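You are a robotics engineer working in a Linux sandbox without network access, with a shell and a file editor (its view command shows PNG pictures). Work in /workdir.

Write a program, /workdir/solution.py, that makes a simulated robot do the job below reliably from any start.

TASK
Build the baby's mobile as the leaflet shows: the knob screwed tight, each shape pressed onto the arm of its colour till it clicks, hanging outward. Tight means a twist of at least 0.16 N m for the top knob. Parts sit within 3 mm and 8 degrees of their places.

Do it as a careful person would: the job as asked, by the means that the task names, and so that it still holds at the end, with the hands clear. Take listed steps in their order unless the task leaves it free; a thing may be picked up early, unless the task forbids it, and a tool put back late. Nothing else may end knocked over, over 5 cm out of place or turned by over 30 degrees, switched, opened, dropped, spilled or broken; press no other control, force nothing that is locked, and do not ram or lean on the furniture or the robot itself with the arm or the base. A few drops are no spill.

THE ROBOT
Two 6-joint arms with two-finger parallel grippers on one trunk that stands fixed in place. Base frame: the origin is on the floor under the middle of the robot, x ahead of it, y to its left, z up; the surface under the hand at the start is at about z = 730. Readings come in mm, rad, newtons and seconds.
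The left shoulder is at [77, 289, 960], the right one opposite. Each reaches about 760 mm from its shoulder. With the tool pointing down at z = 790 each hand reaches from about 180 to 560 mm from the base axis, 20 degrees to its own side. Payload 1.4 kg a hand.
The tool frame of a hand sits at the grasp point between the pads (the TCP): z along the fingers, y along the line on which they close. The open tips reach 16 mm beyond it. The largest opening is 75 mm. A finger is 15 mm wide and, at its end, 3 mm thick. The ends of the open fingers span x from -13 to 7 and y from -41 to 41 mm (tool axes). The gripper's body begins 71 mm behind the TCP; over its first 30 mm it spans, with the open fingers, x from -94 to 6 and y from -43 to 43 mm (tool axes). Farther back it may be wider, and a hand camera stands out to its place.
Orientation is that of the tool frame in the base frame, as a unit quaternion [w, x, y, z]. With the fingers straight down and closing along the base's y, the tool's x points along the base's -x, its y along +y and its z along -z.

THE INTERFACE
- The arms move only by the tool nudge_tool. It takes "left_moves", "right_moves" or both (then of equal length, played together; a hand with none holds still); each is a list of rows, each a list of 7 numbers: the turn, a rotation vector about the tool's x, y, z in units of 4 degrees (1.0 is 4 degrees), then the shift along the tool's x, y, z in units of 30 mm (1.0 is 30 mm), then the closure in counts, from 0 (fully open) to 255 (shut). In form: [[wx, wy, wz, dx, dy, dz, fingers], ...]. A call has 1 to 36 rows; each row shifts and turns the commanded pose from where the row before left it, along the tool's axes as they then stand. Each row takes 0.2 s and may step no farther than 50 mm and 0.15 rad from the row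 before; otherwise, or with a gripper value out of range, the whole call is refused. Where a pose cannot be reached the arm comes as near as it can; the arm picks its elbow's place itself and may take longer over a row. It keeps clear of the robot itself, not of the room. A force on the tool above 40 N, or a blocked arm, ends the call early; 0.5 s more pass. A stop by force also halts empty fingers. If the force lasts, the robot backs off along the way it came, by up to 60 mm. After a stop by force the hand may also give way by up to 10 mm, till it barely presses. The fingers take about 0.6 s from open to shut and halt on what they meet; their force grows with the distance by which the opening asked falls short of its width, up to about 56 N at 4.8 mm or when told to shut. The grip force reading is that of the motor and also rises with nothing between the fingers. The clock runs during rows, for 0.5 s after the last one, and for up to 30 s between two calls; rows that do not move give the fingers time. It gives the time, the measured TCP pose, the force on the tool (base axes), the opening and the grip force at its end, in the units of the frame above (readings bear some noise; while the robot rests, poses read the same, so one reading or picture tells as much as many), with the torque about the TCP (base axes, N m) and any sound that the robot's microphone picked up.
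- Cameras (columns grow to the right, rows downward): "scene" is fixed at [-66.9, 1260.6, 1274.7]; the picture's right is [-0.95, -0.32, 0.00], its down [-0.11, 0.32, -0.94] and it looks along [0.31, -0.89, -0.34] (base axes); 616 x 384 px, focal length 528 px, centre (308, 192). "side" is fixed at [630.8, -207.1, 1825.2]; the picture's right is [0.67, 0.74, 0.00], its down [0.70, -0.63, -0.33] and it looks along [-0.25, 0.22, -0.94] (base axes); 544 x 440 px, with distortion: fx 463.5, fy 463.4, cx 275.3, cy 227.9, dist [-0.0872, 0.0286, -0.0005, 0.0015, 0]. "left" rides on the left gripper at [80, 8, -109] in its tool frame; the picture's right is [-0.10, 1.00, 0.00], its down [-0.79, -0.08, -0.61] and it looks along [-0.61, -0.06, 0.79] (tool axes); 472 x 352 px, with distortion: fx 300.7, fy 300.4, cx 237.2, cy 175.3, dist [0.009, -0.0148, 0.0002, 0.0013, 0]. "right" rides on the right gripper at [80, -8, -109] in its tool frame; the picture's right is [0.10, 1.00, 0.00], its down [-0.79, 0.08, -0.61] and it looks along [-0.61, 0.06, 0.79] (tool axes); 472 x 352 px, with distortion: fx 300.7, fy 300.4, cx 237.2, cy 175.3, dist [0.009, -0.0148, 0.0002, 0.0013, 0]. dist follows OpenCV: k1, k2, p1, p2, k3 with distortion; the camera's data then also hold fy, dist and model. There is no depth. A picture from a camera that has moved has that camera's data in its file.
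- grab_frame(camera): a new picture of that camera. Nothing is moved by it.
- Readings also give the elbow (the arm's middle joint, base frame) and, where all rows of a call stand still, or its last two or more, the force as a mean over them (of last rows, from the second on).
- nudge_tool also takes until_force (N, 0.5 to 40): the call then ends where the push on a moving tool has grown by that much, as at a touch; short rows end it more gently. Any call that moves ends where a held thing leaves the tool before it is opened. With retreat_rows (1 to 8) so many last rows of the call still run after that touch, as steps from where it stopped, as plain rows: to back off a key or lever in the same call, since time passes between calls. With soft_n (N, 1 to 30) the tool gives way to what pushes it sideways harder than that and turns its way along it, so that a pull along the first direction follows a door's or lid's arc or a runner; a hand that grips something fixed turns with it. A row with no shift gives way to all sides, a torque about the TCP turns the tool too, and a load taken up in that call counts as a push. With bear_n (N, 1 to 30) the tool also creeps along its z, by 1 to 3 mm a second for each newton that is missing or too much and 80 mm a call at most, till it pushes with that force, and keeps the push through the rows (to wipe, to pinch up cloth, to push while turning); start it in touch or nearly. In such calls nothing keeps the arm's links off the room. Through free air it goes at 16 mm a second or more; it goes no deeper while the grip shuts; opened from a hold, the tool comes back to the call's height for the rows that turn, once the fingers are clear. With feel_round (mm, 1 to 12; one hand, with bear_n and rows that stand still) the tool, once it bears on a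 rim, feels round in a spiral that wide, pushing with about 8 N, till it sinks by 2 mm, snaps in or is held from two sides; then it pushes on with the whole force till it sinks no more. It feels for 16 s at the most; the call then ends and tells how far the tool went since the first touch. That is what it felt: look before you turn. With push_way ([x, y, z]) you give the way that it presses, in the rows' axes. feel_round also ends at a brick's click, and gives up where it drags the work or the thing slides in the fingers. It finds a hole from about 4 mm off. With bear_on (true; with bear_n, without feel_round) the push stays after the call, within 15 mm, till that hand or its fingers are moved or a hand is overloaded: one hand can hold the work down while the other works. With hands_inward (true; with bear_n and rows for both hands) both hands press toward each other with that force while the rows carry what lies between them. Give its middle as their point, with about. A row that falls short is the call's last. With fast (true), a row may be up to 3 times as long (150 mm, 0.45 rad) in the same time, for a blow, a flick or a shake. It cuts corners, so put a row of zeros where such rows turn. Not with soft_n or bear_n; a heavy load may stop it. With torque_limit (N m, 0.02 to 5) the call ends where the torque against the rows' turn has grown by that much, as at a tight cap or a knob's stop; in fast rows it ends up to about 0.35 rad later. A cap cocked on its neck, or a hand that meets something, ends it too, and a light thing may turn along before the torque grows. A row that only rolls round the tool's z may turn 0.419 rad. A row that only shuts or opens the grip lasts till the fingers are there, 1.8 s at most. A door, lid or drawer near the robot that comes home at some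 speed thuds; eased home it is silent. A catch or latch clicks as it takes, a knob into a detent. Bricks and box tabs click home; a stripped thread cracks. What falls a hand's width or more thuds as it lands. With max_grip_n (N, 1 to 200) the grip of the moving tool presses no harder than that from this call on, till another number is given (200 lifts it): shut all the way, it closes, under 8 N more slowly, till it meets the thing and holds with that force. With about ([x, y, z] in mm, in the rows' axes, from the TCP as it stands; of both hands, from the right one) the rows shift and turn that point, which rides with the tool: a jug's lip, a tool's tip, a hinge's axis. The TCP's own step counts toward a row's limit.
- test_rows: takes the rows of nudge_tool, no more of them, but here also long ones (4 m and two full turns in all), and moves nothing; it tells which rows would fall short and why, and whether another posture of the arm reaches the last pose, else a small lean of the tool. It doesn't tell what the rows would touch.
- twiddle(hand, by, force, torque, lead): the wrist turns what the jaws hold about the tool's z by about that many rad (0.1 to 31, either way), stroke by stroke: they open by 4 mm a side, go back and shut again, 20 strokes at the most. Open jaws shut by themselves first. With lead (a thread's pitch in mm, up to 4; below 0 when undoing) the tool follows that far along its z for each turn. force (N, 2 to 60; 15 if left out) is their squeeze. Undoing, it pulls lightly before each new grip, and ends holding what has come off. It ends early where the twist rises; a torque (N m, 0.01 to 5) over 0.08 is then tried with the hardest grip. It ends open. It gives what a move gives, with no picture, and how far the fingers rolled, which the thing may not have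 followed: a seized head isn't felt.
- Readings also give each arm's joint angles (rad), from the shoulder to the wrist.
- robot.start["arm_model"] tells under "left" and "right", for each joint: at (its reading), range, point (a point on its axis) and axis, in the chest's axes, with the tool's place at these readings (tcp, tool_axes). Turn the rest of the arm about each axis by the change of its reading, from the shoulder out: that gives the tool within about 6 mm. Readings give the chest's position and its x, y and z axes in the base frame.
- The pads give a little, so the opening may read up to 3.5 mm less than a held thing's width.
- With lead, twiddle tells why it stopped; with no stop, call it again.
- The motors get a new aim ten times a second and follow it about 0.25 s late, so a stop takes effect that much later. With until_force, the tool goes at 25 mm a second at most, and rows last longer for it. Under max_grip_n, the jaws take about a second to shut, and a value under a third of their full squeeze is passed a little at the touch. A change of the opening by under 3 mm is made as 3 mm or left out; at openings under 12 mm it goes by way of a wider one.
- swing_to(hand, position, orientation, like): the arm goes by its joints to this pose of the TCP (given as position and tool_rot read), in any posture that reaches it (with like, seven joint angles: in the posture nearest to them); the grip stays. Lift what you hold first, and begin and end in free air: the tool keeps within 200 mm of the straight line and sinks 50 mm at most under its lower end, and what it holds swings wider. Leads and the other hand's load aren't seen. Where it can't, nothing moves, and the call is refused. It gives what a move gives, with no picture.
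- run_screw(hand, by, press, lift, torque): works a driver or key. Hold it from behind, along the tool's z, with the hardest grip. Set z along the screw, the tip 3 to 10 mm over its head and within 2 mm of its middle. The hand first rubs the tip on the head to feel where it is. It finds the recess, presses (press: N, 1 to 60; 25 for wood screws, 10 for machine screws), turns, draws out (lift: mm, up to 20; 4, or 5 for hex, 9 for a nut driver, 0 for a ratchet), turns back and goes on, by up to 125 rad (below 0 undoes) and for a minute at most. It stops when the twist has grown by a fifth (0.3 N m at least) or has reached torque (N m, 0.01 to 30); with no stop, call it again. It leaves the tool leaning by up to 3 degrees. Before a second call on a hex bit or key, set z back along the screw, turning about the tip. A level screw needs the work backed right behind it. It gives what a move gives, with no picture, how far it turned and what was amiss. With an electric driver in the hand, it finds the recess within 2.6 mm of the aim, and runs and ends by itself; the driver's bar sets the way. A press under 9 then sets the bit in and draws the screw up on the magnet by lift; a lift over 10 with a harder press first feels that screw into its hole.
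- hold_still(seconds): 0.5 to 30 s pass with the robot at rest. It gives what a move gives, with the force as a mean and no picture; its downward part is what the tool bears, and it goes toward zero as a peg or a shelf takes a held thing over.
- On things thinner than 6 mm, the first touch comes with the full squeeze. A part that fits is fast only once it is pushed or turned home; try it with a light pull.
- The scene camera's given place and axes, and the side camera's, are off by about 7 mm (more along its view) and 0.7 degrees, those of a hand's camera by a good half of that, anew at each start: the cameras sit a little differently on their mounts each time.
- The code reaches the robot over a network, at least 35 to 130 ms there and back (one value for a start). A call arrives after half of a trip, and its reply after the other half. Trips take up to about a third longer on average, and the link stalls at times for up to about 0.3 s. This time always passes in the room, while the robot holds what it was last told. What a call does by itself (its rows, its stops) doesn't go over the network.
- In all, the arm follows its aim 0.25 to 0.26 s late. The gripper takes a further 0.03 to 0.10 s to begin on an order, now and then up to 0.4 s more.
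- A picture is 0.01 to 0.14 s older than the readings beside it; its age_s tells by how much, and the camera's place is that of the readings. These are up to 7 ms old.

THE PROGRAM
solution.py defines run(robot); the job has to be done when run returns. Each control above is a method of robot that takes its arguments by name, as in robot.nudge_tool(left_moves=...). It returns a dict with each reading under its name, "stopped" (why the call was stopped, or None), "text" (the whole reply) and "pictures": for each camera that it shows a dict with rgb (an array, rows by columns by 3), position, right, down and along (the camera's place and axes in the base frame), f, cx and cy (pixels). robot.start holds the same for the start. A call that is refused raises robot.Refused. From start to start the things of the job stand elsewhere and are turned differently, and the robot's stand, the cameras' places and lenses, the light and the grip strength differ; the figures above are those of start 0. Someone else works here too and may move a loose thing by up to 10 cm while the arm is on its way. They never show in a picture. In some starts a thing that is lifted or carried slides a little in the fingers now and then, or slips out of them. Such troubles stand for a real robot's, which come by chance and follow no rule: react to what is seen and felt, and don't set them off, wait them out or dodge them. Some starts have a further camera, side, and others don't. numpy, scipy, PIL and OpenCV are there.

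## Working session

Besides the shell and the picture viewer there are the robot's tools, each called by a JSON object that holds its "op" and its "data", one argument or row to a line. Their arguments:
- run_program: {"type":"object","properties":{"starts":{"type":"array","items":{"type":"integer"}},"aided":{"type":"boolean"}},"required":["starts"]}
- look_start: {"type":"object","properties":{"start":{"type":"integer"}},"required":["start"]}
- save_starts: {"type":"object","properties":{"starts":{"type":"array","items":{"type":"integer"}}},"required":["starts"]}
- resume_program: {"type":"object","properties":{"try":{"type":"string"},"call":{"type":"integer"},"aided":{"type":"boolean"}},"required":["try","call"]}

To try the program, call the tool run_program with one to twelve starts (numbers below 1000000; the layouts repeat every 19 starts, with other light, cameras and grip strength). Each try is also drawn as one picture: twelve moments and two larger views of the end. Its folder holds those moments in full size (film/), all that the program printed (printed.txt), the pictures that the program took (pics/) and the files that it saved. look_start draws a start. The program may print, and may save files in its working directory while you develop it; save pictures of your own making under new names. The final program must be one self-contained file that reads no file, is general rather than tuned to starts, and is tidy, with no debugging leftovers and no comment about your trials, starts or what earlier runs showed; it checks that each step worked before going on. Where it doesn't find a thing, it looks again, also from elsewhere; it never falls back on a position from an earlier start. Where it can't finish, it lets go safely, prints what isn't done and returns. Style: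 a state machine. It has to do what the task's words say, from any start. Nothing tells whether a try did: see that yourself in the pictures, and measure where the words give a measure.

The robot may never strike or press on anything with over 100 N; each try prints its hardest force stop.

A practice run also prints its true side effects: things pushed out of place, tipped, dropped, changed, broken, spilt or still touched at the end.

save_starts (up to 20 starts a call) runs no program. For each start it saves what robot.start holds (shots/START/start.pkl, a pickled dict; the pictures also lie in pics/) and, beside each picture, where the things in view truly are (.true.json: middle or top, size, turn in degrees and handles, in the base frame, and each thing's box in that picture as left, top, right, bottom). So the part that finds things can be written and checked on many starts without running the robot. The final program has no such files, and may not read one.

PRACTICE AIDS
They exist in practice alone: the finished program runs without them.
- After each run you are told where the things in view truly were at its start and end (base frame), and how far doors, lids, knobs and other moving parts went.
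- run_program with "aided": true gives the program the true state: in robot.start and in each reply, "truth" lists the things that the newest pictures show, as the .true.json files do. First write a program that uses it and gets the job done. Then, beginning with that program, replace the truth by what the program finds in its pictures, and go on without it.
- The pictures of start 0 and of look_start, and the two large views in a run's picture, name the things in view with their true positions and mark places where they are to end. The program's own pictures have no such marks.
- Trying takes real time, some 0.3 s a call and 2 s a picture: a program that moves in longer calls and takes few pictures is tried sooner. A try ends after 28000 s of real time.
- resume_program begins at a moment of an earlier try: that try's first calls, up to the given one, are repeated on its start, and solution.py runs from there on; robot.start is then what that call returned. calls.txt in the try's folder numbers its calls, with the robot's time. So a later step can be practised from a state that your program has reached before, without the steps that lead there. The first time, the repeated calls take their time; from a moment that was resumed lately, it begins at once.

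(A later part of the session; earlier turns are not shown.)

View /workdir/v/c.png

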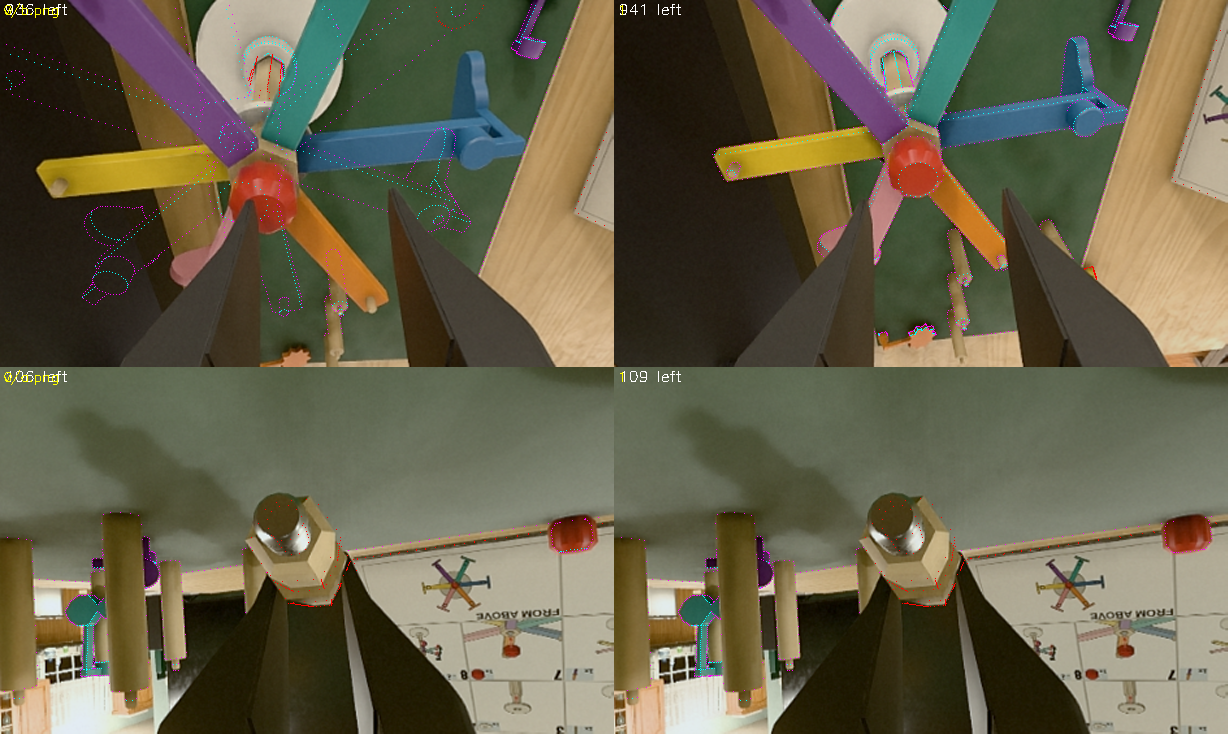

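```bash
cd /workdir; ./ff 043_start6 722 782 look 170 | cut -c1-170 | grep -v "fit\|peck" | head -60; dev/r.sh dev/show.py 043_start6 3 0.9 "731,735,737,770,775,777" None
```

```text
--- 043_start6 722-782
[724] look#724 right board:0.95/2 cloud:0.65/10 moon:0.95/1 leaflet:1.00/1
[726] look#726 right board:0.99/1 | MISS cloud s0.58 f0.86 c0.84 x5 L535 sh0.83
[729] at grasp [ 0.46 0.17 -0.4 ] [-2.9 -0.1 2.2]
[730] gripped 16.8 18.0
[732] look#732 right board:0.96/6 moon:0.84/0 cloud:0.65/0
[732] lifted 16.8 [-1.08 -0.02 -0.46 0.22 -0.83 -0.19]
[732] == CARRY cloud
[734] look#734 right board:0.95/4 leaflet:1.00/0 moon:0.84/1 | MISS cloud s0.58 f0.85 c0.84 x1 L568 sh0.77
[735] look#735 right board:0.96/0 moon:0.83/0 leaflet:1.00/0 | MISS cloud s0.57 f0.85 c0.84 x1 L568 sh0.77
[735] carry (cloud): it doesn't show in the hand as it should
[735] == RECOVER cloud
[737] look#737 right board:0.91/2 moon:0.83/0 leaflet:1.00/0 | MISS cloud s0.56 f0.85 c0.84 x1 L568 sh0.77
[739] look#739 right board:0.96/5 moon:0.82/1 leaflet:1.00/0
[739] == CHOOSE cloud
[739] == LOCATE cloud
[742] look#742 right board:0.98/4 leaflet:1.00/1 cloud:0.78/2 | FOUND cloud
[742] == CHOOSE cloud
[742] == PICK cloud right cost 1.1 w 18 seat lean 19/52
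[745] look#745 right board:1.00/4 cloud:0.83/4
[747] look#747 right board:1.00/5 cloud:0.84/24
[750] at grasp [-0.33 -0.26 -0.2 ] [-0.8 -0.2 3.1]
[751] gripped 16.8 18.0
[753] look#753 right board:1.00/2 cloud:0.73/1
[753] lifted 16.8 [-0.17 -0.08 -0.74 0.5 -1.39 0.58]
[753] == CARRY cloud
[756] look#756 right cloud:0.66/3 pink:0.94/2 orange:0.85/20 fish:0.86/2 knob:0.80/0 yellow:0.69/15 leaflet:0.96/5 heart:0.92/2 | MISS disc s0.37 f0.86 c0.34 x0 L93 sh0.4
[756] == CLICK_ON cloud
[758] look#758 left board:0.90/2 orange:0.93/11 knob:0.97/15 pink:0.92/8 heart:0.96/5 yellow:0.87/13 cloud:0.91/16 fish:0.87/4 foot:0.86/10 mast:0.99/7 sun:0.82/0
[760] look#760 right mast:0.93/0 leaflet:0.98/1 yellow:0.77/12 pink:0.91/5 orange:0.88/12 knob:0.73/1 fish:0.87/3 heart:0.92/1 | MISS cloud s0.59 f0.85 c0.80 x3 L464 sh0.
[761] look#761 right pink:0.89/0 orange:0.91/2 yellow:0.79/3 heart:0.93/3 knob:0.71/0 cloud:0.74/3 fish:0.89/0 mast:0.79/3 leaflet:1.00/1 | MISS disc s0.26 f0.55 c0.41 x0
[762] look#762 left board:0.93/0 foot:0.85/2 sun:0.88/0 pink:0.96/6 yellow:0.64/16 orange:0.92/2 mast:1.00/1 knob:0.98/4 heart:0.97/1 fish:0.91/13 cloud:0.77/11
[767] look#767 right cloud:0.74/2 yellow:0.79/7 pink:0.89/7 orange:0.82/26 leaflet:1.00/0 fish:0.77/14 heart:0.93/15 star:1.00/3 | MISS disc s0.54 f0.42 c0.30 x11 L86 sh0
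[768] look#768 left board:0.93/0 foot:0.86/3 pink:0.92/2 yellow:0.60/7 orange:0.84/6 sun:0.97/0 mast:0.95/6 knob:0.79/2 fish:0.92/2 heart:0.95/7 cloud:0.85/3
[774] look#774 right yellow:0.77/5 pink:0.68/7 orange:0.84/17 knob:1.00/1 fish:0.69/5 heart:0.81/24 leaflet:0.90/5 | MISS cloud s0.40 f0.84 c0.33 x24 L508 sh0.76 | MISS d
[775] look#775 right pink:0.73/0 orange:0.90/2 heart:0.87/1 knob:1.00/0 fish:0.76/1 leaflet:0.92/1 yellow:0.76/0 | MISS cloud s0.41 f0.85 c0.34 x24 L508 sh0.76 | MISS dis
[775] click_on (cloud): it doesn't show in the hand as it should
[775] == RECOVER cloud
[777] look#777 right pink:0.72/0 orange:0.90/1 heart:0.93/1 knob:1.00/0 fish:0.79/1 leaflet:0.92/0 yellow:0.74/0 | MISS cloud s0.39 f0.85 c0.35 x23 L508 sh0.76 | MISS dis
[778] nudge_tool heard: thud
[780] look#780 right orange:0.62/10 pink:0.89/7 knob:0.87/3 fish:0.69/18 heart:0.92/1 leaflet:1.00/4
[780] == CHOOSE cloud
[780] == LOCATE cloud
```

View /workdir/v/a.png

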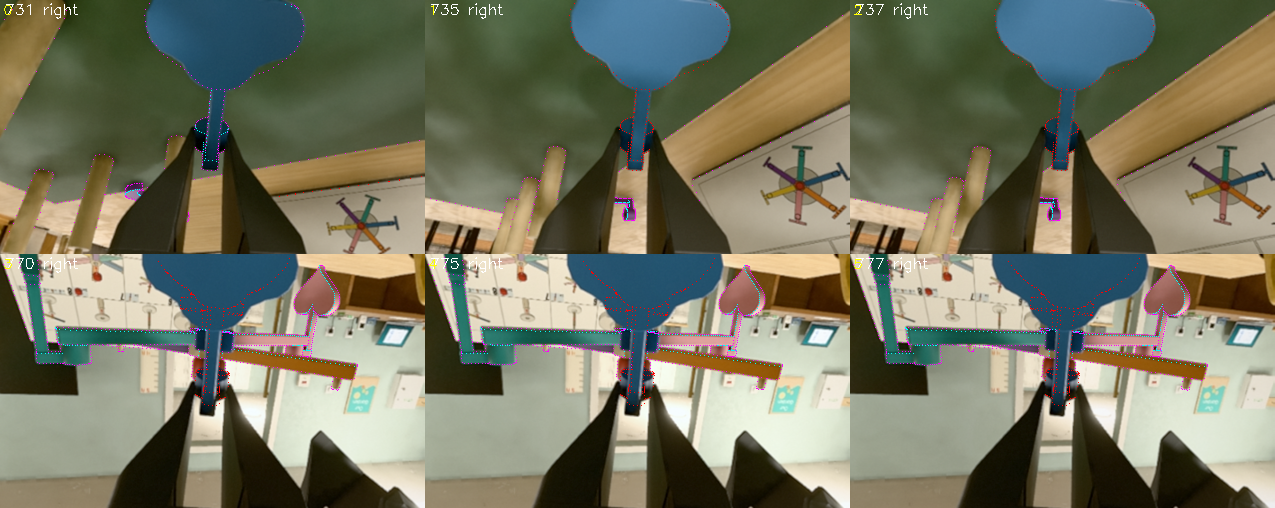

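```bash
cd /workdir; ./ff 043_start11 778 830 look 150 | head -50; ./ff 043_start12 995 1018 look 150; dev/r.sh dev/show.py 043_start11 3 0.9 "787,789,799" None; cp v/a.png v/b.png; dev/r.sh dev/show.py 043_start12 3 0.9 "1002,1004,1016" None;python3 mont.py v/c.png 1 1 v/b.png v/a.png
```

```text
--- 043_start11 778-830
[781] look#781 right pink:0.75/1 orange:0.88/10 knob:0.90/2 fish:0.85/5 moon:0.78/3
[782] look#782 left board:1.00/0 leaflet:0.84/0 heart:0.81/0 disc:1.00/3 yellow:0.86/0 pink:0.91/1 orange:0.92/3 knob:0.81/2 fish:0.92/0 moon:0.91/2 c
[782] seated [ 0.14 0.16 0.61 0.04 -0.52 -0.28] [-0.26 -0.18]
[782] == CHOOSE moon
[782] == PICK star right cost 5.2 w 45 [382. 303.] lean 31/37
[785] look#785 right star:0.92/1 leaflet:0.82/2
[787] look#787 right star:0.93/1 leaflet:0.88/6
[795] at grasp [ 0.39 -0.56 1.54] [-4.1 -1.3 -0.4]
[796] gripped 7.0 45.286934358073296
[796] pick (star): the fingers are 7 mm apart, not 45
[796] == RECOVER star
[800] look#800 right star:0.88/4 | FOUND star
[800] == CHOOSE star
[800] == LOCATE star
[803] look#803 right star:0.99/9
[803] == CHOOSE star
[803] == PICK heart left cost 3.8 w 44 [506. 211.] lean 26/25
[807] look#807 left board:0.94/2 heart:0.89/12 star:0.74/3
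[809] look#809 left board:0.98/1 heart:0.87/10 star:0.80/2
[816] at grasp [-0.43 0.57 -0.48] [-8.7 5.7 1.1]
[817] gripped 43.7 44.46228155674475
[819] look#819 left board:0.94/11 star:0.82/1 heart:0.87/0
[819] lifted 43.7 [-1.19 -0.13 0.66 0.3 -0.01 -0.22]
[819] == CARRY heart
[821] look#821 left board:0.93/3 heart:0.95/0 leaflet:0.92/4 | MISS star s0.90 f0.11 c1.00 x1 L72 sh0.41
[821] == LAY heart left cost 0.2 w 44 [506. 211.] lean 25/25
[825] down [-1.02 -2.43 -0.26 -0. 0. 0.01] [1.9 0. 7.4]
[828] look#828 left board:1.00/2 leaflet:0.99/3 heart:0.92/0 | MISS star s0.88 f0.15 c1.00 x1 L72 sh0.39
[828] == CHOOSE heart
[828] == PICK heart left cost 1.8 w 18 seat lean 33/40
--- 043_start12 995-1018
[995] look#995 right board:0.97/1 foot:0.95/6 leaflet:1.00/0 pink:0.95/3 yellow:0.89/2 orange:0.92/1 cloud:0.85/1 knob:0.93/1 fish:0.89/1 mast:0.97/1 
[995] fit [ 0.48 0.3 0.19 -2.64 -0.23 -0.83] 0.14 [-7.2 2.13 10.36] mast [391.6 -27.11] [-0.29 -0.06]
[997] look#997 left leaflet:0.94/7 mast:0.91/1 heart:0.86/0 disc:0.74/6 pink:0.76/15 orange:0.92/2 knob:0.89/3 cloud:0.88/1 fish:0.96/4 | MISS yellow/
[998] look#998 right board:0.84/0 foot:0.96/1 leaflet:0.90/0 heart:0.90/7 mast:0.97/9 fish:0.90/3 yellow:0.90/13 pink:0.94/0 orange:0.95/1 cloud:0.76/
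[998] fit [-0.19 0.51 1.06 -2.87 -0.67 -0.29] 0.26 [-0.19 -0.83 -2.07] mast [391.52 -27.43] [-0.17 -0.21]
[998] == RELEASE heart
[1002] look#1002 left mast:0.72/1 leaflet:0.84/7 disc:0.80/13 yellow:0.87/9 pink:0.60/15 orange:0.74/27 knob:0.85/1 cloud:0.83/1 fish:0.92/6 heart:0.8
[1003] look#1003 right board:0.99/0 foot:0.94/1 leaflet:0.91/0 yellow:0.95/0 pink:0.95/1 mast:0.93/1 fish:0.88/0 cloud:0.79/0 knob:0.86/1 orange:0.91/
[1003] seated [ 0.22 0.09 0.2 -2.91 -0.26 -0.34] [-0.25 -0.33]
[1003] == CHOOSE heart
[1003] == PICK moon right cost 5.1 w 49 [353. 191.] lean 20/20
[1006] look#1006 right board:0.94/6 sun:0.72/22 moon:0.97/7
[1008] look#1008 right board:0.97/3 sun:0.83/25 moon:0.92/6
[1011] at grasp [-0.5 0.2 -0.3] [-3.3 1.2 1.4]
[1012] gripped 0.0 48.52561962247334
[1012] pick (moon): the fingers are 0 mm apart, not 49
[1012] == RECOVER moon
[1016] look#1016 right board:0.97/1 sun:0.99/2
[1016] == CHOOSE moon
[1016] == LOCATE moon
```

View /workdir/v/c.png

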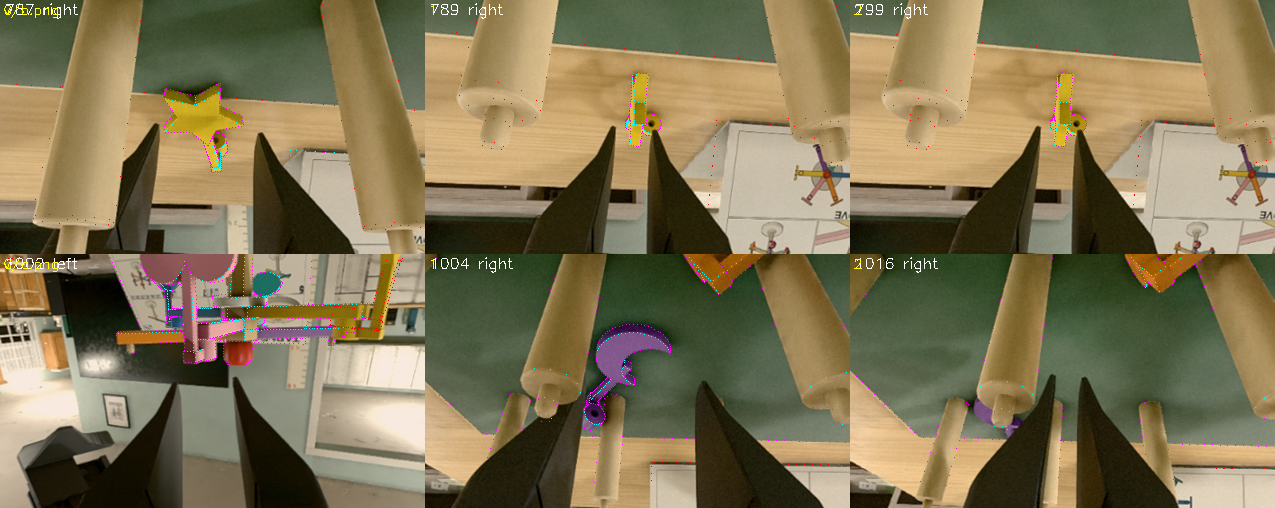

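```bash
cd /workdir; for s in 0 7 9 3; do echo "-- $s"; grep "turned \|after turn\|hub stroke\|\] stroke" runs/043_start$s/log.txt | sed "s/  */ /g; s/ [0-9]*s\]/]/; s/('knob.*//; s/('foot.*//" | tail -n 13 | cut -c1-150; done; grep -h "== PICK \(star\|moon\|sun\|heart\|fish\|cloud\)" runs/04[23]_*/log.txt | awk '{print $5,$12,$14}' | awk '$3>25{print}' | sort | tr '\n' ';'
```

```text
-- 0
[486] turned 1 of 158 knob [ 0.01 -0.01 198.54] foot [302.57 45.02 739.14] [-0.09 -0.29] 
[491] stroke 22 [-4.52 2.76 0.05] [-0.08 -0.09 0.11]
[494] turned -0 of 158 knob [ 0.01 -0. 198.1 ] foot [302.74 45.23 739.14] [-0.19 -0.25] 
[499] stroke 22 [-3.98 2.3 0.31] [ 0.06 -0.09 0.32]
[502] turned 122 of 158 knob [ -0.01 -0.01 198.25] foot [306.24 45.06 739.14] [-0.18 0.25] 
[508] stroke 11 [ 0.03 -0.57 3.33] [ 0.04 -0.1 0.6 ]
[512] turned 52 of 75 knob [ -0.01 -0.01 198.26] foot [309.22 47.02 739.14] [-0.08 0.22] 
[632] hub stroke -142.5 -140 [-2.21 3.4 -0.44] [-0.09, -0.09, -0.35] [-6.97 4.8 0.49]
[637] after turn [316.39 39.26 739.12] [ 0.25 -0.47] 
[706] hub stroke -105.0 -180 [-1.51 -1.08 0.16] [0.03, -0.04, -0.35] [-4.58 -6.01 1.09]
[711] after turn [319.85 45.48 739.13] [0.43 0.12] 
[813] hub stroke 60.0 60 [-4.15 2.47 -0.05] [0.07, -0.18, 0.32] [-3.44 2.38 0.77]
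[818] after turn [326.52 43.53 739.13] [ 0.04 -0.02] 
-- 7
[405] stroke 25 [-1.22 1.9 -0.05] [-0.05 -0.08 0.08]
[408] turned -0 of 180 knob [ 0.02 0.01 200.29] foot [317.15 56.54 739.18] [ 0.04 -0.08] 
[413] stroke 25 [-1.78 1.54 3.01] [ 0.01 -0.03 0.05]
[416] turned -0 of 180 knob [ 0.01 0.01 199.64] foot [317.1 56.55 739.18] [-0.06 0.01] 
[421] stroke 26 [-0.69 0.45 3.28] [ 0.01 -0.04 0.07]
[424] turned 0 of 188 knob [ 0.02 0.01 199.04] foot [316.93 56.84 739.18] [-0. -0.03] 
[429] stroke 26 [-0.53 1.04 0.16] [-0.03 -0.1 0.11]
[432] turned 0 of 188 knob [ 0.01 0. 198.31] foot [316.84 56.91 739.18] [-0.04 0.05] 
[437] stroke 26 [-3.18 2.83 0.35] [-0.03 -0.1 0.45]
[451] stroke 26 [0.62 0.07 2.42] [ 0.01 -0.04 0.52]
[454] turned 171 of 188 knob [ 0.01 0.02 198.46] foot [323.53 61.21 739.22] [-0.94 0.16] 
[459] stroke 11 [ 0.95 -1.25 8.31] [0.18 0. 0.66]
[463] turned 20 of 75 knob [ 0.01 0. 198.31] foot [322.16 60.61 739.21] [-1.62 0.54] 
-- 9
[477] turned -0 of 158 knob [ 0.01 0.03 198.45] foot [304.21 117.78 739.15] [ 0.04 -0.08] 
[482] stroke 22 [-1.48 1.18 0.64] [ 0.08 -0.04 0.43]
[485] turned 32 of 158 knob [ 0. 0.02 198.22] foot [310.01 117.48 739.15] [-0.12 -0.06] 
[490] stroke 11 [-0.2 -1.52 5.44] [ 0.08 -0.03 0.6 ]
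[494] turned 38 of 75 knob [ -0. 0.02 198.28] foot [314.25 116.86 739.14] [-0.1 -0.01] 
[636] hub stroke -97.5 -100 [-2.07 1.02 0.19] [-0.08, -0.12, -0.35] [-4.19 1.97 0.57]
[992] hub stroke -7.5 -140 [0.09 0.59 2.19] [-0.24, -0.15, -0.24] [0.81 3.71 0.74]
[1004] hub stroke -60.0 -140 [-4.57 -6.25 -0.08] [-0.03, -0.11, -0.29] [-4.11 -3.15 0.68]
[1009] after turn [326.82 119.62 739.12] [ 0.41 -0.29] 
[1017] hub stroke -82.5 -80.0 [-1.2 3.54 0.08] [-0.06, 0.07, -0.4] [-1.67 1.84 0.3 ]
[1022] after turn [326.99 119.42 739.12] [0.28 0.04] 
[1207] hub stroke 120.0 120 [0.77 0.31 0.55] [-0.22, -0.15, 0.45] [-4.13 2.33 0.81]
[1212] after turn [334.36 116.09 739.1 ] [-0.16 -0.2 ] 
-- 3
[932] after turn [325.09 62.16 739.36] [-0.05 -0.03] 
[944] hub stroke -60.0 -60 [-0.95 0.79 -0.01] [-0.13, 0.03, -0.45] [0.25 0.36 0.55]
[949] after turn [324.33 59.77 739.35] [0.1 0.05] 
[959] hub stroke 60.0 60 [ 2.63 -2.86 3.56] [-0.11, 0.01, 0.49] [ 0.75 -0.66 0.54]
[963] after turn [326.57 61.73 739.35] [0.08 0.05] 
[973] hub stroke 60.0 60 [-3.67 2.36 -0.22] [0.06, -0.02, 0.36] [-1.63 0.66 0.85]
[978] after turn [328.66 60.97 739.35] [-0.01 0.15] 
[1180] hub stroke -120.0 -120 [-3.29 3.43 -3.92] [-0.01, 0.01, -0.32] [ 1.36 -4.78 1.15]
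[1185] after turn [325.23 60.9 739.31] [0.02 0.2 ] 
[1217] hub stroke 142.5 140 [-1.65 2.04 0.13] [-0.05, -0.13, 0.43] [-1.57 3.24 0.51]
[1222] after turn [329.95 56.87 739.3 ] [-0.11 -0.04] 
[1370] hub stroke 0.0 0 [-5.38 -4.59 0.16] [0.03, -0.07, -0.07] [1.47 0.85 0.44]
[1375] after turn [330.15 56.04 739.31] [ 1.13 -0.07] 
heart 3.6 44;heart 3.8 44;moon 5.1 49;moon 6.6 51;star 5.2 45;sun 2.6 53;sun 2.9 52;sun 5.3 53;
```

```bash
cd /workdir; python3 - <<'EOF'
import re,glob,collections,numpy as np
D=collections.defaultdict(list);L=[]
for f in sorted(glob.glob('runs/04[23]_start*/log.txt')):
    part=None
    for l in open(f):
        m=re.search(r'== RELEASE (\S+)',l)
        if m: part=m.group(1)
        m=re.search(r'seated \[(.*?)\] \[(.*?)\]',l)
        if m:
            v=[float(x) for x in m.group(1).split()];k='shape' if part in('cloud','fish','moon','star','heart','sun') else part
            D[k].append(v)
            if k=='shape': L.append(np.hypot(*[float(x) for x in m.group(2).split()]))
np.set_printoptions(precision=1,suppress=True,linewidth=200)
for k,v in D.items():
    v=np.array(v);print(k,len(v),'z',np.sort(v[:,2])[[0,1,len(v)//2,-3,-2,-1]],'tilt max',np.sort(np.hypot(v[:,3],v[:,4]))[-3:],'yaw',np.sort(abs(v[:,5]))[-3:])
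print(np.sort(L))
EOF
cat > dev/z8.py <<'EOF'
import re,glob
# lean of the mast toward the pin in the worlds right after each RELEASE of a shape, and while pressing
for run in sorted(glob.glob('runs/043_start*'))[:7]:
    P=pics_of(run[5:]);out=[];part=None
    for l in open(run+'/log.txt'):
        m=re.match(r'\[(\d+) .*== CLICK_ON (\S+)',l)
        if m: part=m.group(2)
        m=re.match(r'\[(\d+) .*press (\d+) (True|False)',l)
        if m and m.group(3)=='True':
            k=min([k for k in P if k>int(m.group(1))+2] or [0])
            if not k: continue
            w=sight_of(P[k]).world
            if part not in w: continue
            seat=seats_of(w,part)[0];G=w.pose(seat.parent)@seat.pose;u=w.pose('mast')[:3,2]
            r=unit(G[:3,0]*(1,1,0));t=np.cross(UP,r)
            out.append('%s:%.1f/%.1f'%(m.group(2),u@r*57,u@t*57))
    print(run[9:],*out)
EOF
dev/r.sh dev/z8.py
```

```text
mast 20 z [-1.2 -0.9 -0.2  0.2  0.4  0.6] tilt max [0.3 0.4 0.6] yaw [0.3 0.3 0.5]
disc 20 z [-0.1  0.2  0.6  0.8  1.   1.2] tilt max [0.9 0.9 1.1] yaw [0.4 0.4 0.4]
yellow/blue 19 z [0.  0.3 0.6 0.9 1.2 2.1] tilt max [0.8 0.9 1.5] yaw [0.6 0.8 7.9]
pink/teal 19 z [-0.2 -0.1  0.1  0.6  0.8  1.3] tilt max [0.6 0.7 0.8] yaw [0.3 0.4 0.6]
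orange/purple 19 z [-0.3 -0.3  0.2  0.7  0.8  1.5] tilt max [0.7 1.  1. ] yaw [0.4 0.6 1.1]
knob 19 z [-0.5 -0.4 -0.   0.3  0.5  1.1] tilt max [0.6 0.7 1. ] yaw [0. 0. 0.]
shape 78 z [-5.6 -4.9  0.1  2.5  4.8 10.3] tilt max [3.5 4.  4.7] yaw [3.5 3.8 3.8]
[0.1 0.1 0.1 0.1 0.2 0.2 0.2 0.2 0.3 0.3 0.3 0.3 0.3 0.3 0.4 0.4 0.4 0.4 0.4 0.5 0.5 0.5 0.6 0.6 0.6 0.6 0.6 0.7 0.7 0.7 0.8 0.8 0.8 0.8 0.9 0.9 0.9 1.  1.  1.  1.1 1.1 1.1 1.1 1.2 1.4 1.4 1.4 1.4
 1.4 1.4 1.5 1.5 1.6 1.6 1.6 1.6 1.6 1.6 1.7 1.7 1.7 1.7 1.7 1.7 1.7 1.8 1.9 1.9 1.9 2.1 2.2 2.2 2.2 2.3 2.3 3.1 3.9]
start0 17:3.5/-0.4 13:2.7/1.0 33:-0.3/0.5 9:0.3/-1.1
start1 13:1.1/0.3 25:3.9/0.2 25:2.4/-0.1 21:2.4/-0.7
start10 17:3.1/-0.7 17:2.9/0.3
start11 17:3.1/-0.3 21:3.7/-0.6 17:0.6/-1.1 13:1.7/-1.1 21:2.6/0.9
start12 9:0.3/-0.5 21:3.7/-1.0 13:1.5/0.6 17:0.5/0.4 21:-2.5/-1.2
start13
start14 17:3.1/0.0 21:3.8/0.4 33:0.4/-0.7 33:2.6/0.8 13:-1.2/-1.6 29:-0.1/-0.2
```

```bash
cd /workdir; python3 - <<'EOF'
import re,glob,collections,numpy as np
Z=[]
for f in sorted(glob.glob('runs/04[23]_start*/log.txt')):
    part=None;Ls=open(f).read().split('\n')
    for i,l in enumerate(Ls):
        m=re.search(r'== RELEASE (\S+)',l)
        if m: part=m.group(1)
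        m=re.search(r'seated \[(.*?)\] \[(.*?)\]',l)
        if m and part in('cloud','fish','moon','star','heart','sun'):
            v=[float(x) for x in m.group(1).split()];Z.append(v[2])
            if abs(v[2])>1.4:
                print(f[5:16],part,re.sub(' +',' ',l)[:90]);
                for k in (2,1): print('     ',Ls[i-k][:60],re.findall(r'(?:MISS )?'+part+r'[: ][^|]{0,22}',Ls[i-k]),Ls[i-k].count('MISS'))
print(np.sort(Z).round(1))
EOF
```

```text
042_start2/ heart [826 1452s] seated [ 0.05 0.68 -4.9 -3.04 2.53 3.75] [-0.13 -0.25]
      [825 1452s] look#825 right 0.5s board:1.00/1 foot:1.00/10 su ['heart:0.88/4'] 0
      [826 1452s] look#826 left 0.6s board:0.94/1 sun:0.93/0 moon: ['heart:0.94/3'] 0
042_start5/ moon [956 1734s] seated [ 0.06 0.02 2.54 -0.06 0.5 -0.81] [-0.2 -0.15]
      [955 1734s] look#955 left 0.2s pink:0.84/3 knob:0.80/10 moon ['moon:0.70/7 '] 1
      [956 1734s] look#956 right 0.2s board:0.97/0 leaflet:0.72/2  ['moon:0.63/10 fish:0.89/4'] 0
042_start6/ sun [761 1358s] seated [ 0.09 -0.29 1.69 -0.8 -0.65 0.36] [ 0.41 -2.22]
      [760 1358s] look#760 right 0.6s yellow:0.86/8 pink:0.82/7 or ['sun:0.76/16'] 0
      [761 1358s] look#761 left 0.4s board:0.93/0 moon:0.94/0 star ['sun:0.94/24 orange:0.93/20'] 0
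043_start14 moon [1078 1982s] seated [ 0.17 -0.17 4.85 -1.11 -0.43 -0.52] [0.1 1.11]
      [1077 1982s] look#1077 right 0.5s foot:0.82/18 yellow:0.93/4 ['moon:0.93/15'] 0
      [1078 1982s] look#1078 left 0.5s board:0.97/0 yellow:0.97/7  ['moon:0.91/7 fish:0.94/21'] 0
043_start4/ sun [959 1787s] seated [ 3.77 -1.82 -5.61 1.72 3.09 1.75] [-0.07 -0.26]
      [958 1787s] look#958 right 0.7s leaflet:0.89/4 yellow:0.84/6 ['sun:0.62/2'] 0
      [959 1787s] look#959 left 0.8s board:0.97/0 foot:1.00/0 fish ['sun:0.89/15'] 0
043_start6/ heart [704 1288s] seated [-0.29 0.35 10.31 -0.11 -0.21 3.49] [-1.78 -3.45]
      [703 1288s] look#703 right 0.7s yellow:0.81/8 orange:0.93/3  ['heart:0.76/20 '] 2
      [704 1288s] look#704 left 0.3s board:0.96/0 sun:0.97/0 yello ['heart:0.73/16 orange:0.97/16'] 0
[-5.6 -4.9 -1.3 -1.2 -1.1 -1.  -0.7 -0.6 -0.5 -0.4 -0.3 -0.3 -0.3 -0.2
 -0.2 -0.2 -0.2 -0.2 -0.2 -0.2 -0.1 -0.1 -0.1 -0.1 -0.1 -0.1 -0.  -0.
 -0.  -0.  -0.   0.   0.   0.   0.   0.   0.   0.1  0.1  0.1  0.1  0.1
  0.1  0.1  0.1  0.1  0.1  0.2  0.2  0.2  0.2  0.2  0.2  0.3  0.3  0.3
  0.3  0.3  0.3  0.4  0.4  0.4  0.4  0.5  0.5  0.5  0.5  0.6  0.6  0.6
  0.8  1.   1.   1.2  1.7  2.5  4.8 10.3]
```

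```bash
cd /workdir; dev/r.sh dev/show.py 042_start2 2 2.2 "825,826" "('heart',60,(0,0,-5))"; cp v/a.png v/b1.png; dev/r.sh dev/show.py 043_start14 2 2.2 "1077,1078" "('moon',60,(0,0,-5))"; cp v/a.png v/b2.png;dev/r.sh dev/show.py 043_start4 2 2.2 "958,959" "('sun',60,(0,0,-5))"; cp v/a.png v/b3.png;dev/r.sh dev/show.py 043_start6 2 2.2 "703,704" "('heart',60,(0,0,-5))"; cp v/a.png v/b4.png; python3 mont.py v/c.png 2 1 v/b1.png v/b2.png v/b3.png v/b4.png; ./ff 043_start6 680 704 | cut -c1-140
```

```text
--- 043_start6 680-704
[681] fit [-0.38 -0. 2.38 -3.36 -1.22 0.12] 0.21 [-0.4 -0.6 2.9] mast [308.3 -40.37] [-0.15 -0.01]
[682] press 5 False [286, -36, 760], 147.0, 0 [286, -37, 856], 145.0, 1)
[684] fit [-0.99 0.18 1.57 -0.39 -0.59 0.89] 0.22 [ 2.12 -2.2 4.38] mast [308.32 -40.31] [-0.18 -0.38]
[685] press 9 False [286, -36, 760], 147.0, 0 [285, -38, 856], 145.0, 1)
[687] fit [-1.08 0.28 1.42 -0.26 -0.16 0.33] 0.21 [-0.29 -2.75 7.67] mast [308.08 -40.08] [-0.41 -0.8 ]
[688] press 13 False [286, -36, 760], 147.0, 0 [285, -38, 856], 145.0, 1)
[690] fit [-1.01 0.33 1.51 -0.42 0.28 0.15] 0.21 [ 1.25 -3.88 8.17] mast [308.03 -40.21] [-0.52 -0.93]
[691] nudge_tool heard: snap
[691] press 17 True [286, -36, 760], 146.0, 0 [285, -38, 856], 145.0, 1)
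[693] fit [-0.6 0.17 0.38 0.13 0.07 0.5 ] 0.21 [ 0.36 -3.31 11.46] mast [308.05 -40.2 ] [-0.66 -1.01]
[695] regain [np.float64(1801.068408072348), 0]
[696] fit [-0.79 -0.01 0.36 -0.1 -0.07 0.68] 0.20 [-1.97 -1.98 6.64] mast [308.92 -39.45] [-0.79 -1.02]
[699] fit [-1.83 1.64 8.84 -1.35 -3.82 1.85] 0.26 [-2.82 1.15 -0.22] mast [314.53 -27.92] [-1.83 -3.91]
[699] == RELEASE heart
[704] seated [-0.29 0.35 10.31 -0.11 -0.21 3.49] [-1.78 -3.45]
[704] == CHOOSE heart
[704] == TURN knob
```

View /workdir/v/c.png

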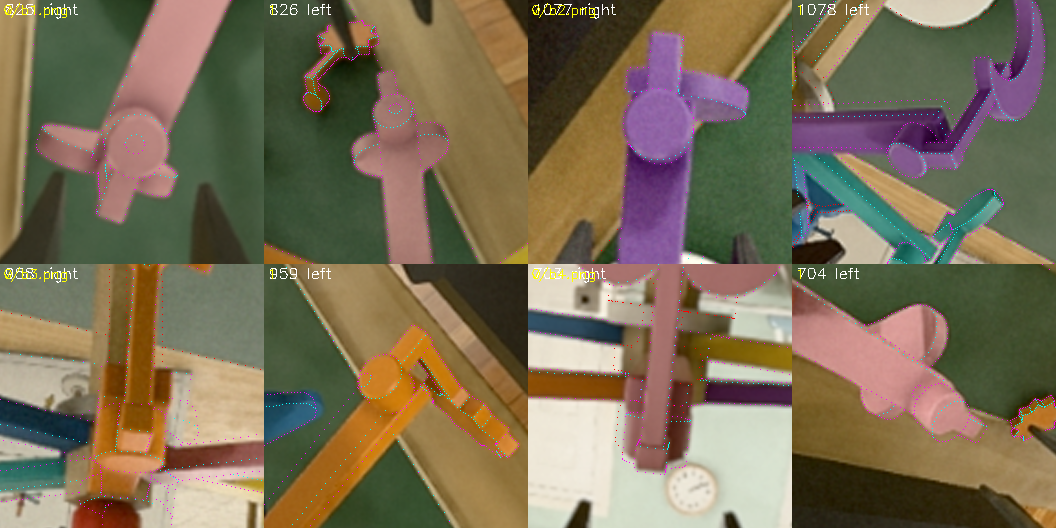

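```bash
cd /workdir; ./ff 043_start9 1262 1367 | grep -v "peck" | cut -c1-125 | head -40; dev/r.sh dev/show.py 043_start9 4 2 "1290,1291,1340,1341" "('heart',60,(0,0,0))" both
```

```text
--- 043_start9 1262-1367
[1262] fit [-0.76 -0.2 13.32 0.21 -0.2 0.2 ] 0.12 [-0.5 0.3 -0.6] mast [333.19 114.65] [0.07 0.18]
[1265] fit [-0.35 0.29 13.08 0.14 -0.17 0.02] 0.12 [ 0.6 3.2 -1.4] mast [333.14 114.62] [0.05 0.16]
[1268] fit [-0.42 -0.1 9.69 0.91 -0.96 -1.11] 0.18 [-3.2 1.4 7.4] mast [333.27 114.97] [ 0.09 -1.28]
[1273] fit [ 1.28 2.77 9.77 -1.14 1.16 0.5 ] 0.12 [ 0.1 -2.2 -0.5] mast [333.18 114.58] [0.25 0.19]
[1279] fit [ 0.04 0.93 13.95 0.11 -0.1 -0.18] 0.11 [ 0.5 -0.3 1.2] mast [333.18 114.63] [0.23 0.19]
[1285] fit [-0.32 -1.31 12.59 -0.19 -0.08 -0.06] 0.11 [-0.2 2.7 -1.5] mast [333.18 114.63] [0.22 0.14]
[1288] fit [ 0.17 -0.79 12.41 -0.17 -0.01 0.06] 0.10 [-0.6 -3.7 1.4] mast [333.2 114.62] [0.24 0.19]
[1291] fit [-0.72 -1.52 8.87 0.18 -1.5 -0.77] 0.16 [-2.7 2. 6.7] mast [333.27 115.04] [ 0.2 -0.97]
[1296] fit [ 0.5 3.48 11.23 -0.8 0.95 0.66] 0.10 [0.1 0.6 0.2] mast [333.21 114.63] [0.21 0.07]
[1299] fit [-0.65 0.54 13.96 0.11 0.19 -0.08] 0.10 [ 0.7 -0.1 1. ] mast [333.16 114.53] [0.19 0.09]
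[1302] fit [-0.79 -0.89 8.56 0.32 0.01 -1.08] 0.16 [-3.2 1.8 6.5] mast [333.26 114.93] [ 0.23 -0.83]
[1309] fit [ 1.3 3.05 10.61 -0.81 1.2 0.53] 0.10 [ 0.3 0.7 -0.2] mast [333.19 114.62] [0.29 0.22]
[1314] fit [-0.38 0.04 13.52 0.1 0.09 0.05] 0.10 [-0.8 -1.1 0.7] mast [333.15 114.57] [0.27 0.22]
[1317] fit [-0.87 -0.9 8.58 0.48 0.15 -1.65] 0.18 [-4.3 1.1 8.9] mast [333.18 114.85] [ 0.33 -0.91]
[1323] fit [ 0.94 3.76 10.79 -0.9 1.11 1.39] 0.10 [-0.7 1.7 -1.3] mast [333.2 114.44] [0.18 0.22]
[1327] fit [-0.5 -0.63 13.12 0.08 0.09 0.08] 0.10 [-0.8 -1.9 -0.1] mast [333.21 114.38] [0.18 0.23]
[1330] fit [-0.73 -1.75 9. 0.47 -0.23 -1.12] 0.16 [-2.8 0.4 7.6] mast [333.4 114.77] [ 0.21 -0.75]
[1337] fit [ 1.48 3.03 10.97 -0.96 0.95 0.68] 0.10 [ 0.3 -1.1 0. ] mast [333.34 114.46] [0.23 0.21]
[1343] fit [ 0.26 0.97 13.59 0.17 -0.06 -0.05] 0.10 [ 1.1 -1.7 0.7] mast [333.3 114.35] [0.23 0.2 ]
[1347] fit [ 0.7 -0.06 12.96 -0.05 0.07 -0.05] 0.10 [ 0.3 -0.3 -1. ] mast [333.29 114.42] [0.21 0.24]
[1350] fit [ 0.44 -1.43 8.63 0.16 0.07 -1.11] 0.16 [-2.2 2.4 5.6] mast [333.4 114.96] [ 0.23 -0.67]
[1358] fit [ 0.19 2.64 11.14 -0.6 0.86 0.66] 0.10 [0.5 0.6 0.1] mast [333.3 114.72] [0.18 0.17]
[1362] fit [-0.23 -0.59 13.94 0.06 -0.04 -0.15] 0.10 [-0.7 -2. 0.1] mast [333.28 114.68] [0.19 0.18]
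[1365] fit [-0.49 -2.16 8.58 0.17 0.45 -1.58] 0.16 [-3.6 -0.1 8.5] mast [333.3 115.07] [ 0.18 -0.79]
[1366] click_on (heart): it doesn't go onto its seat
[1366] leaflet [-23 2 1]; foot [-1 1 0]; mast [ 0 -2 -1]; disc [-1 -3 -1]; knob [ 0 -3 -1]; yellow/blue arm [ 0 -3 0]; pink/t
```

View /workdir/v/a.png

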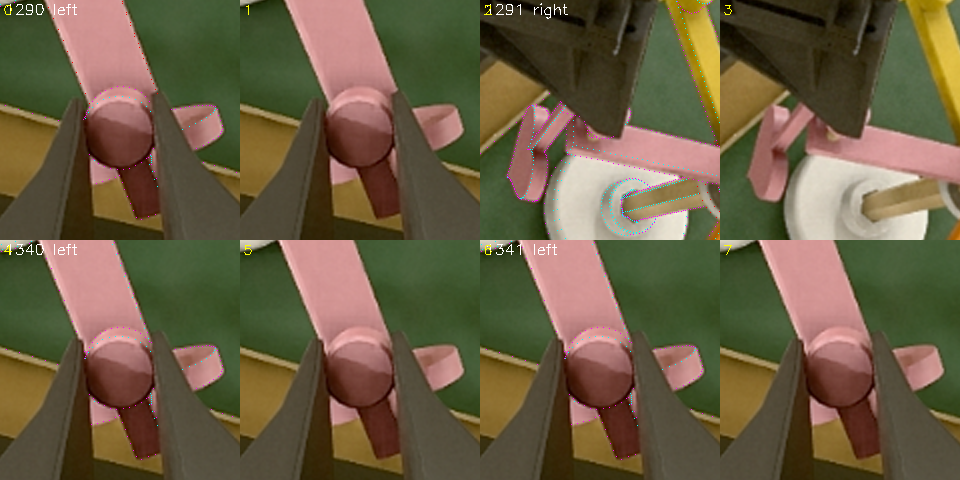

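```bash
cd /workdir; python3 - <<'EOF'
import re,glob,collections,numpy as np
D=collections.defaultdict(list);T=collections.Counter();N=collections.Counter()
for f in sorted(glob.glob('runs/04[23]_start*/log.txt')):
    cur=None;prev=None
    for l in open(f):
        m=re.search(r'\[(\d+) (\d+)s\] == (\S+) (\S+) .*?real (\d+)',l)
        if m:
            if prev: T[prev[0]]+=int(m.group(5))-prev[1];N[prev[0]]+=1
            prev=m.group(3),int(m.group(5))
            if cur: D[cur[0]].append(cur[1])
            cur=None
            if m.group(3) in('SLIDE_ON','START_THREAD','CLICK_ON'): cur=['shape' if m.group(3)=='CLICK_ON' else 'arm' if '/' in m.group(4) else m.group(4),0]
        if ' peck ' in l and cur: cur[1]+=1
for k,v in D.items(): print(k,sorted(collections.Counter(v).items()))
print({k:(round(T[k]/20),round(N[k]/20,1)) for k in T})
EOF
```

```text
mast [(1, 18), (2, 2)]
disc [(0, 1), (1, 20)]
arm [(1, 56), (2, 1)]
knob [(1, 18), (2, 1)]
shape [(0, 2), (1, 87), (2, 14), (3, 2), (4, 1), (5, 2), (6, 1)]
{'SURVEY': (46, 1.0), 'CHOOSE': (73, 41.7), 'LOCATE': (172, 18.3), 'PICK': (316, 15.3), 'CARRY': (273, 16.3), 'LAY': (51, 4.5), 'SLIDE_ON': (241, 4.9), 'RELEASE': (106, 9.7), 'START_THREAD': (62, 0.9), 'TIGHTEN': (530, 1.2), 'RECOVER': (47, 4.5), 'CLICK_ON': (752, 5.5), 'TURN': (444, 5.4), 'INSPECT': (5, 0.2)}
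```

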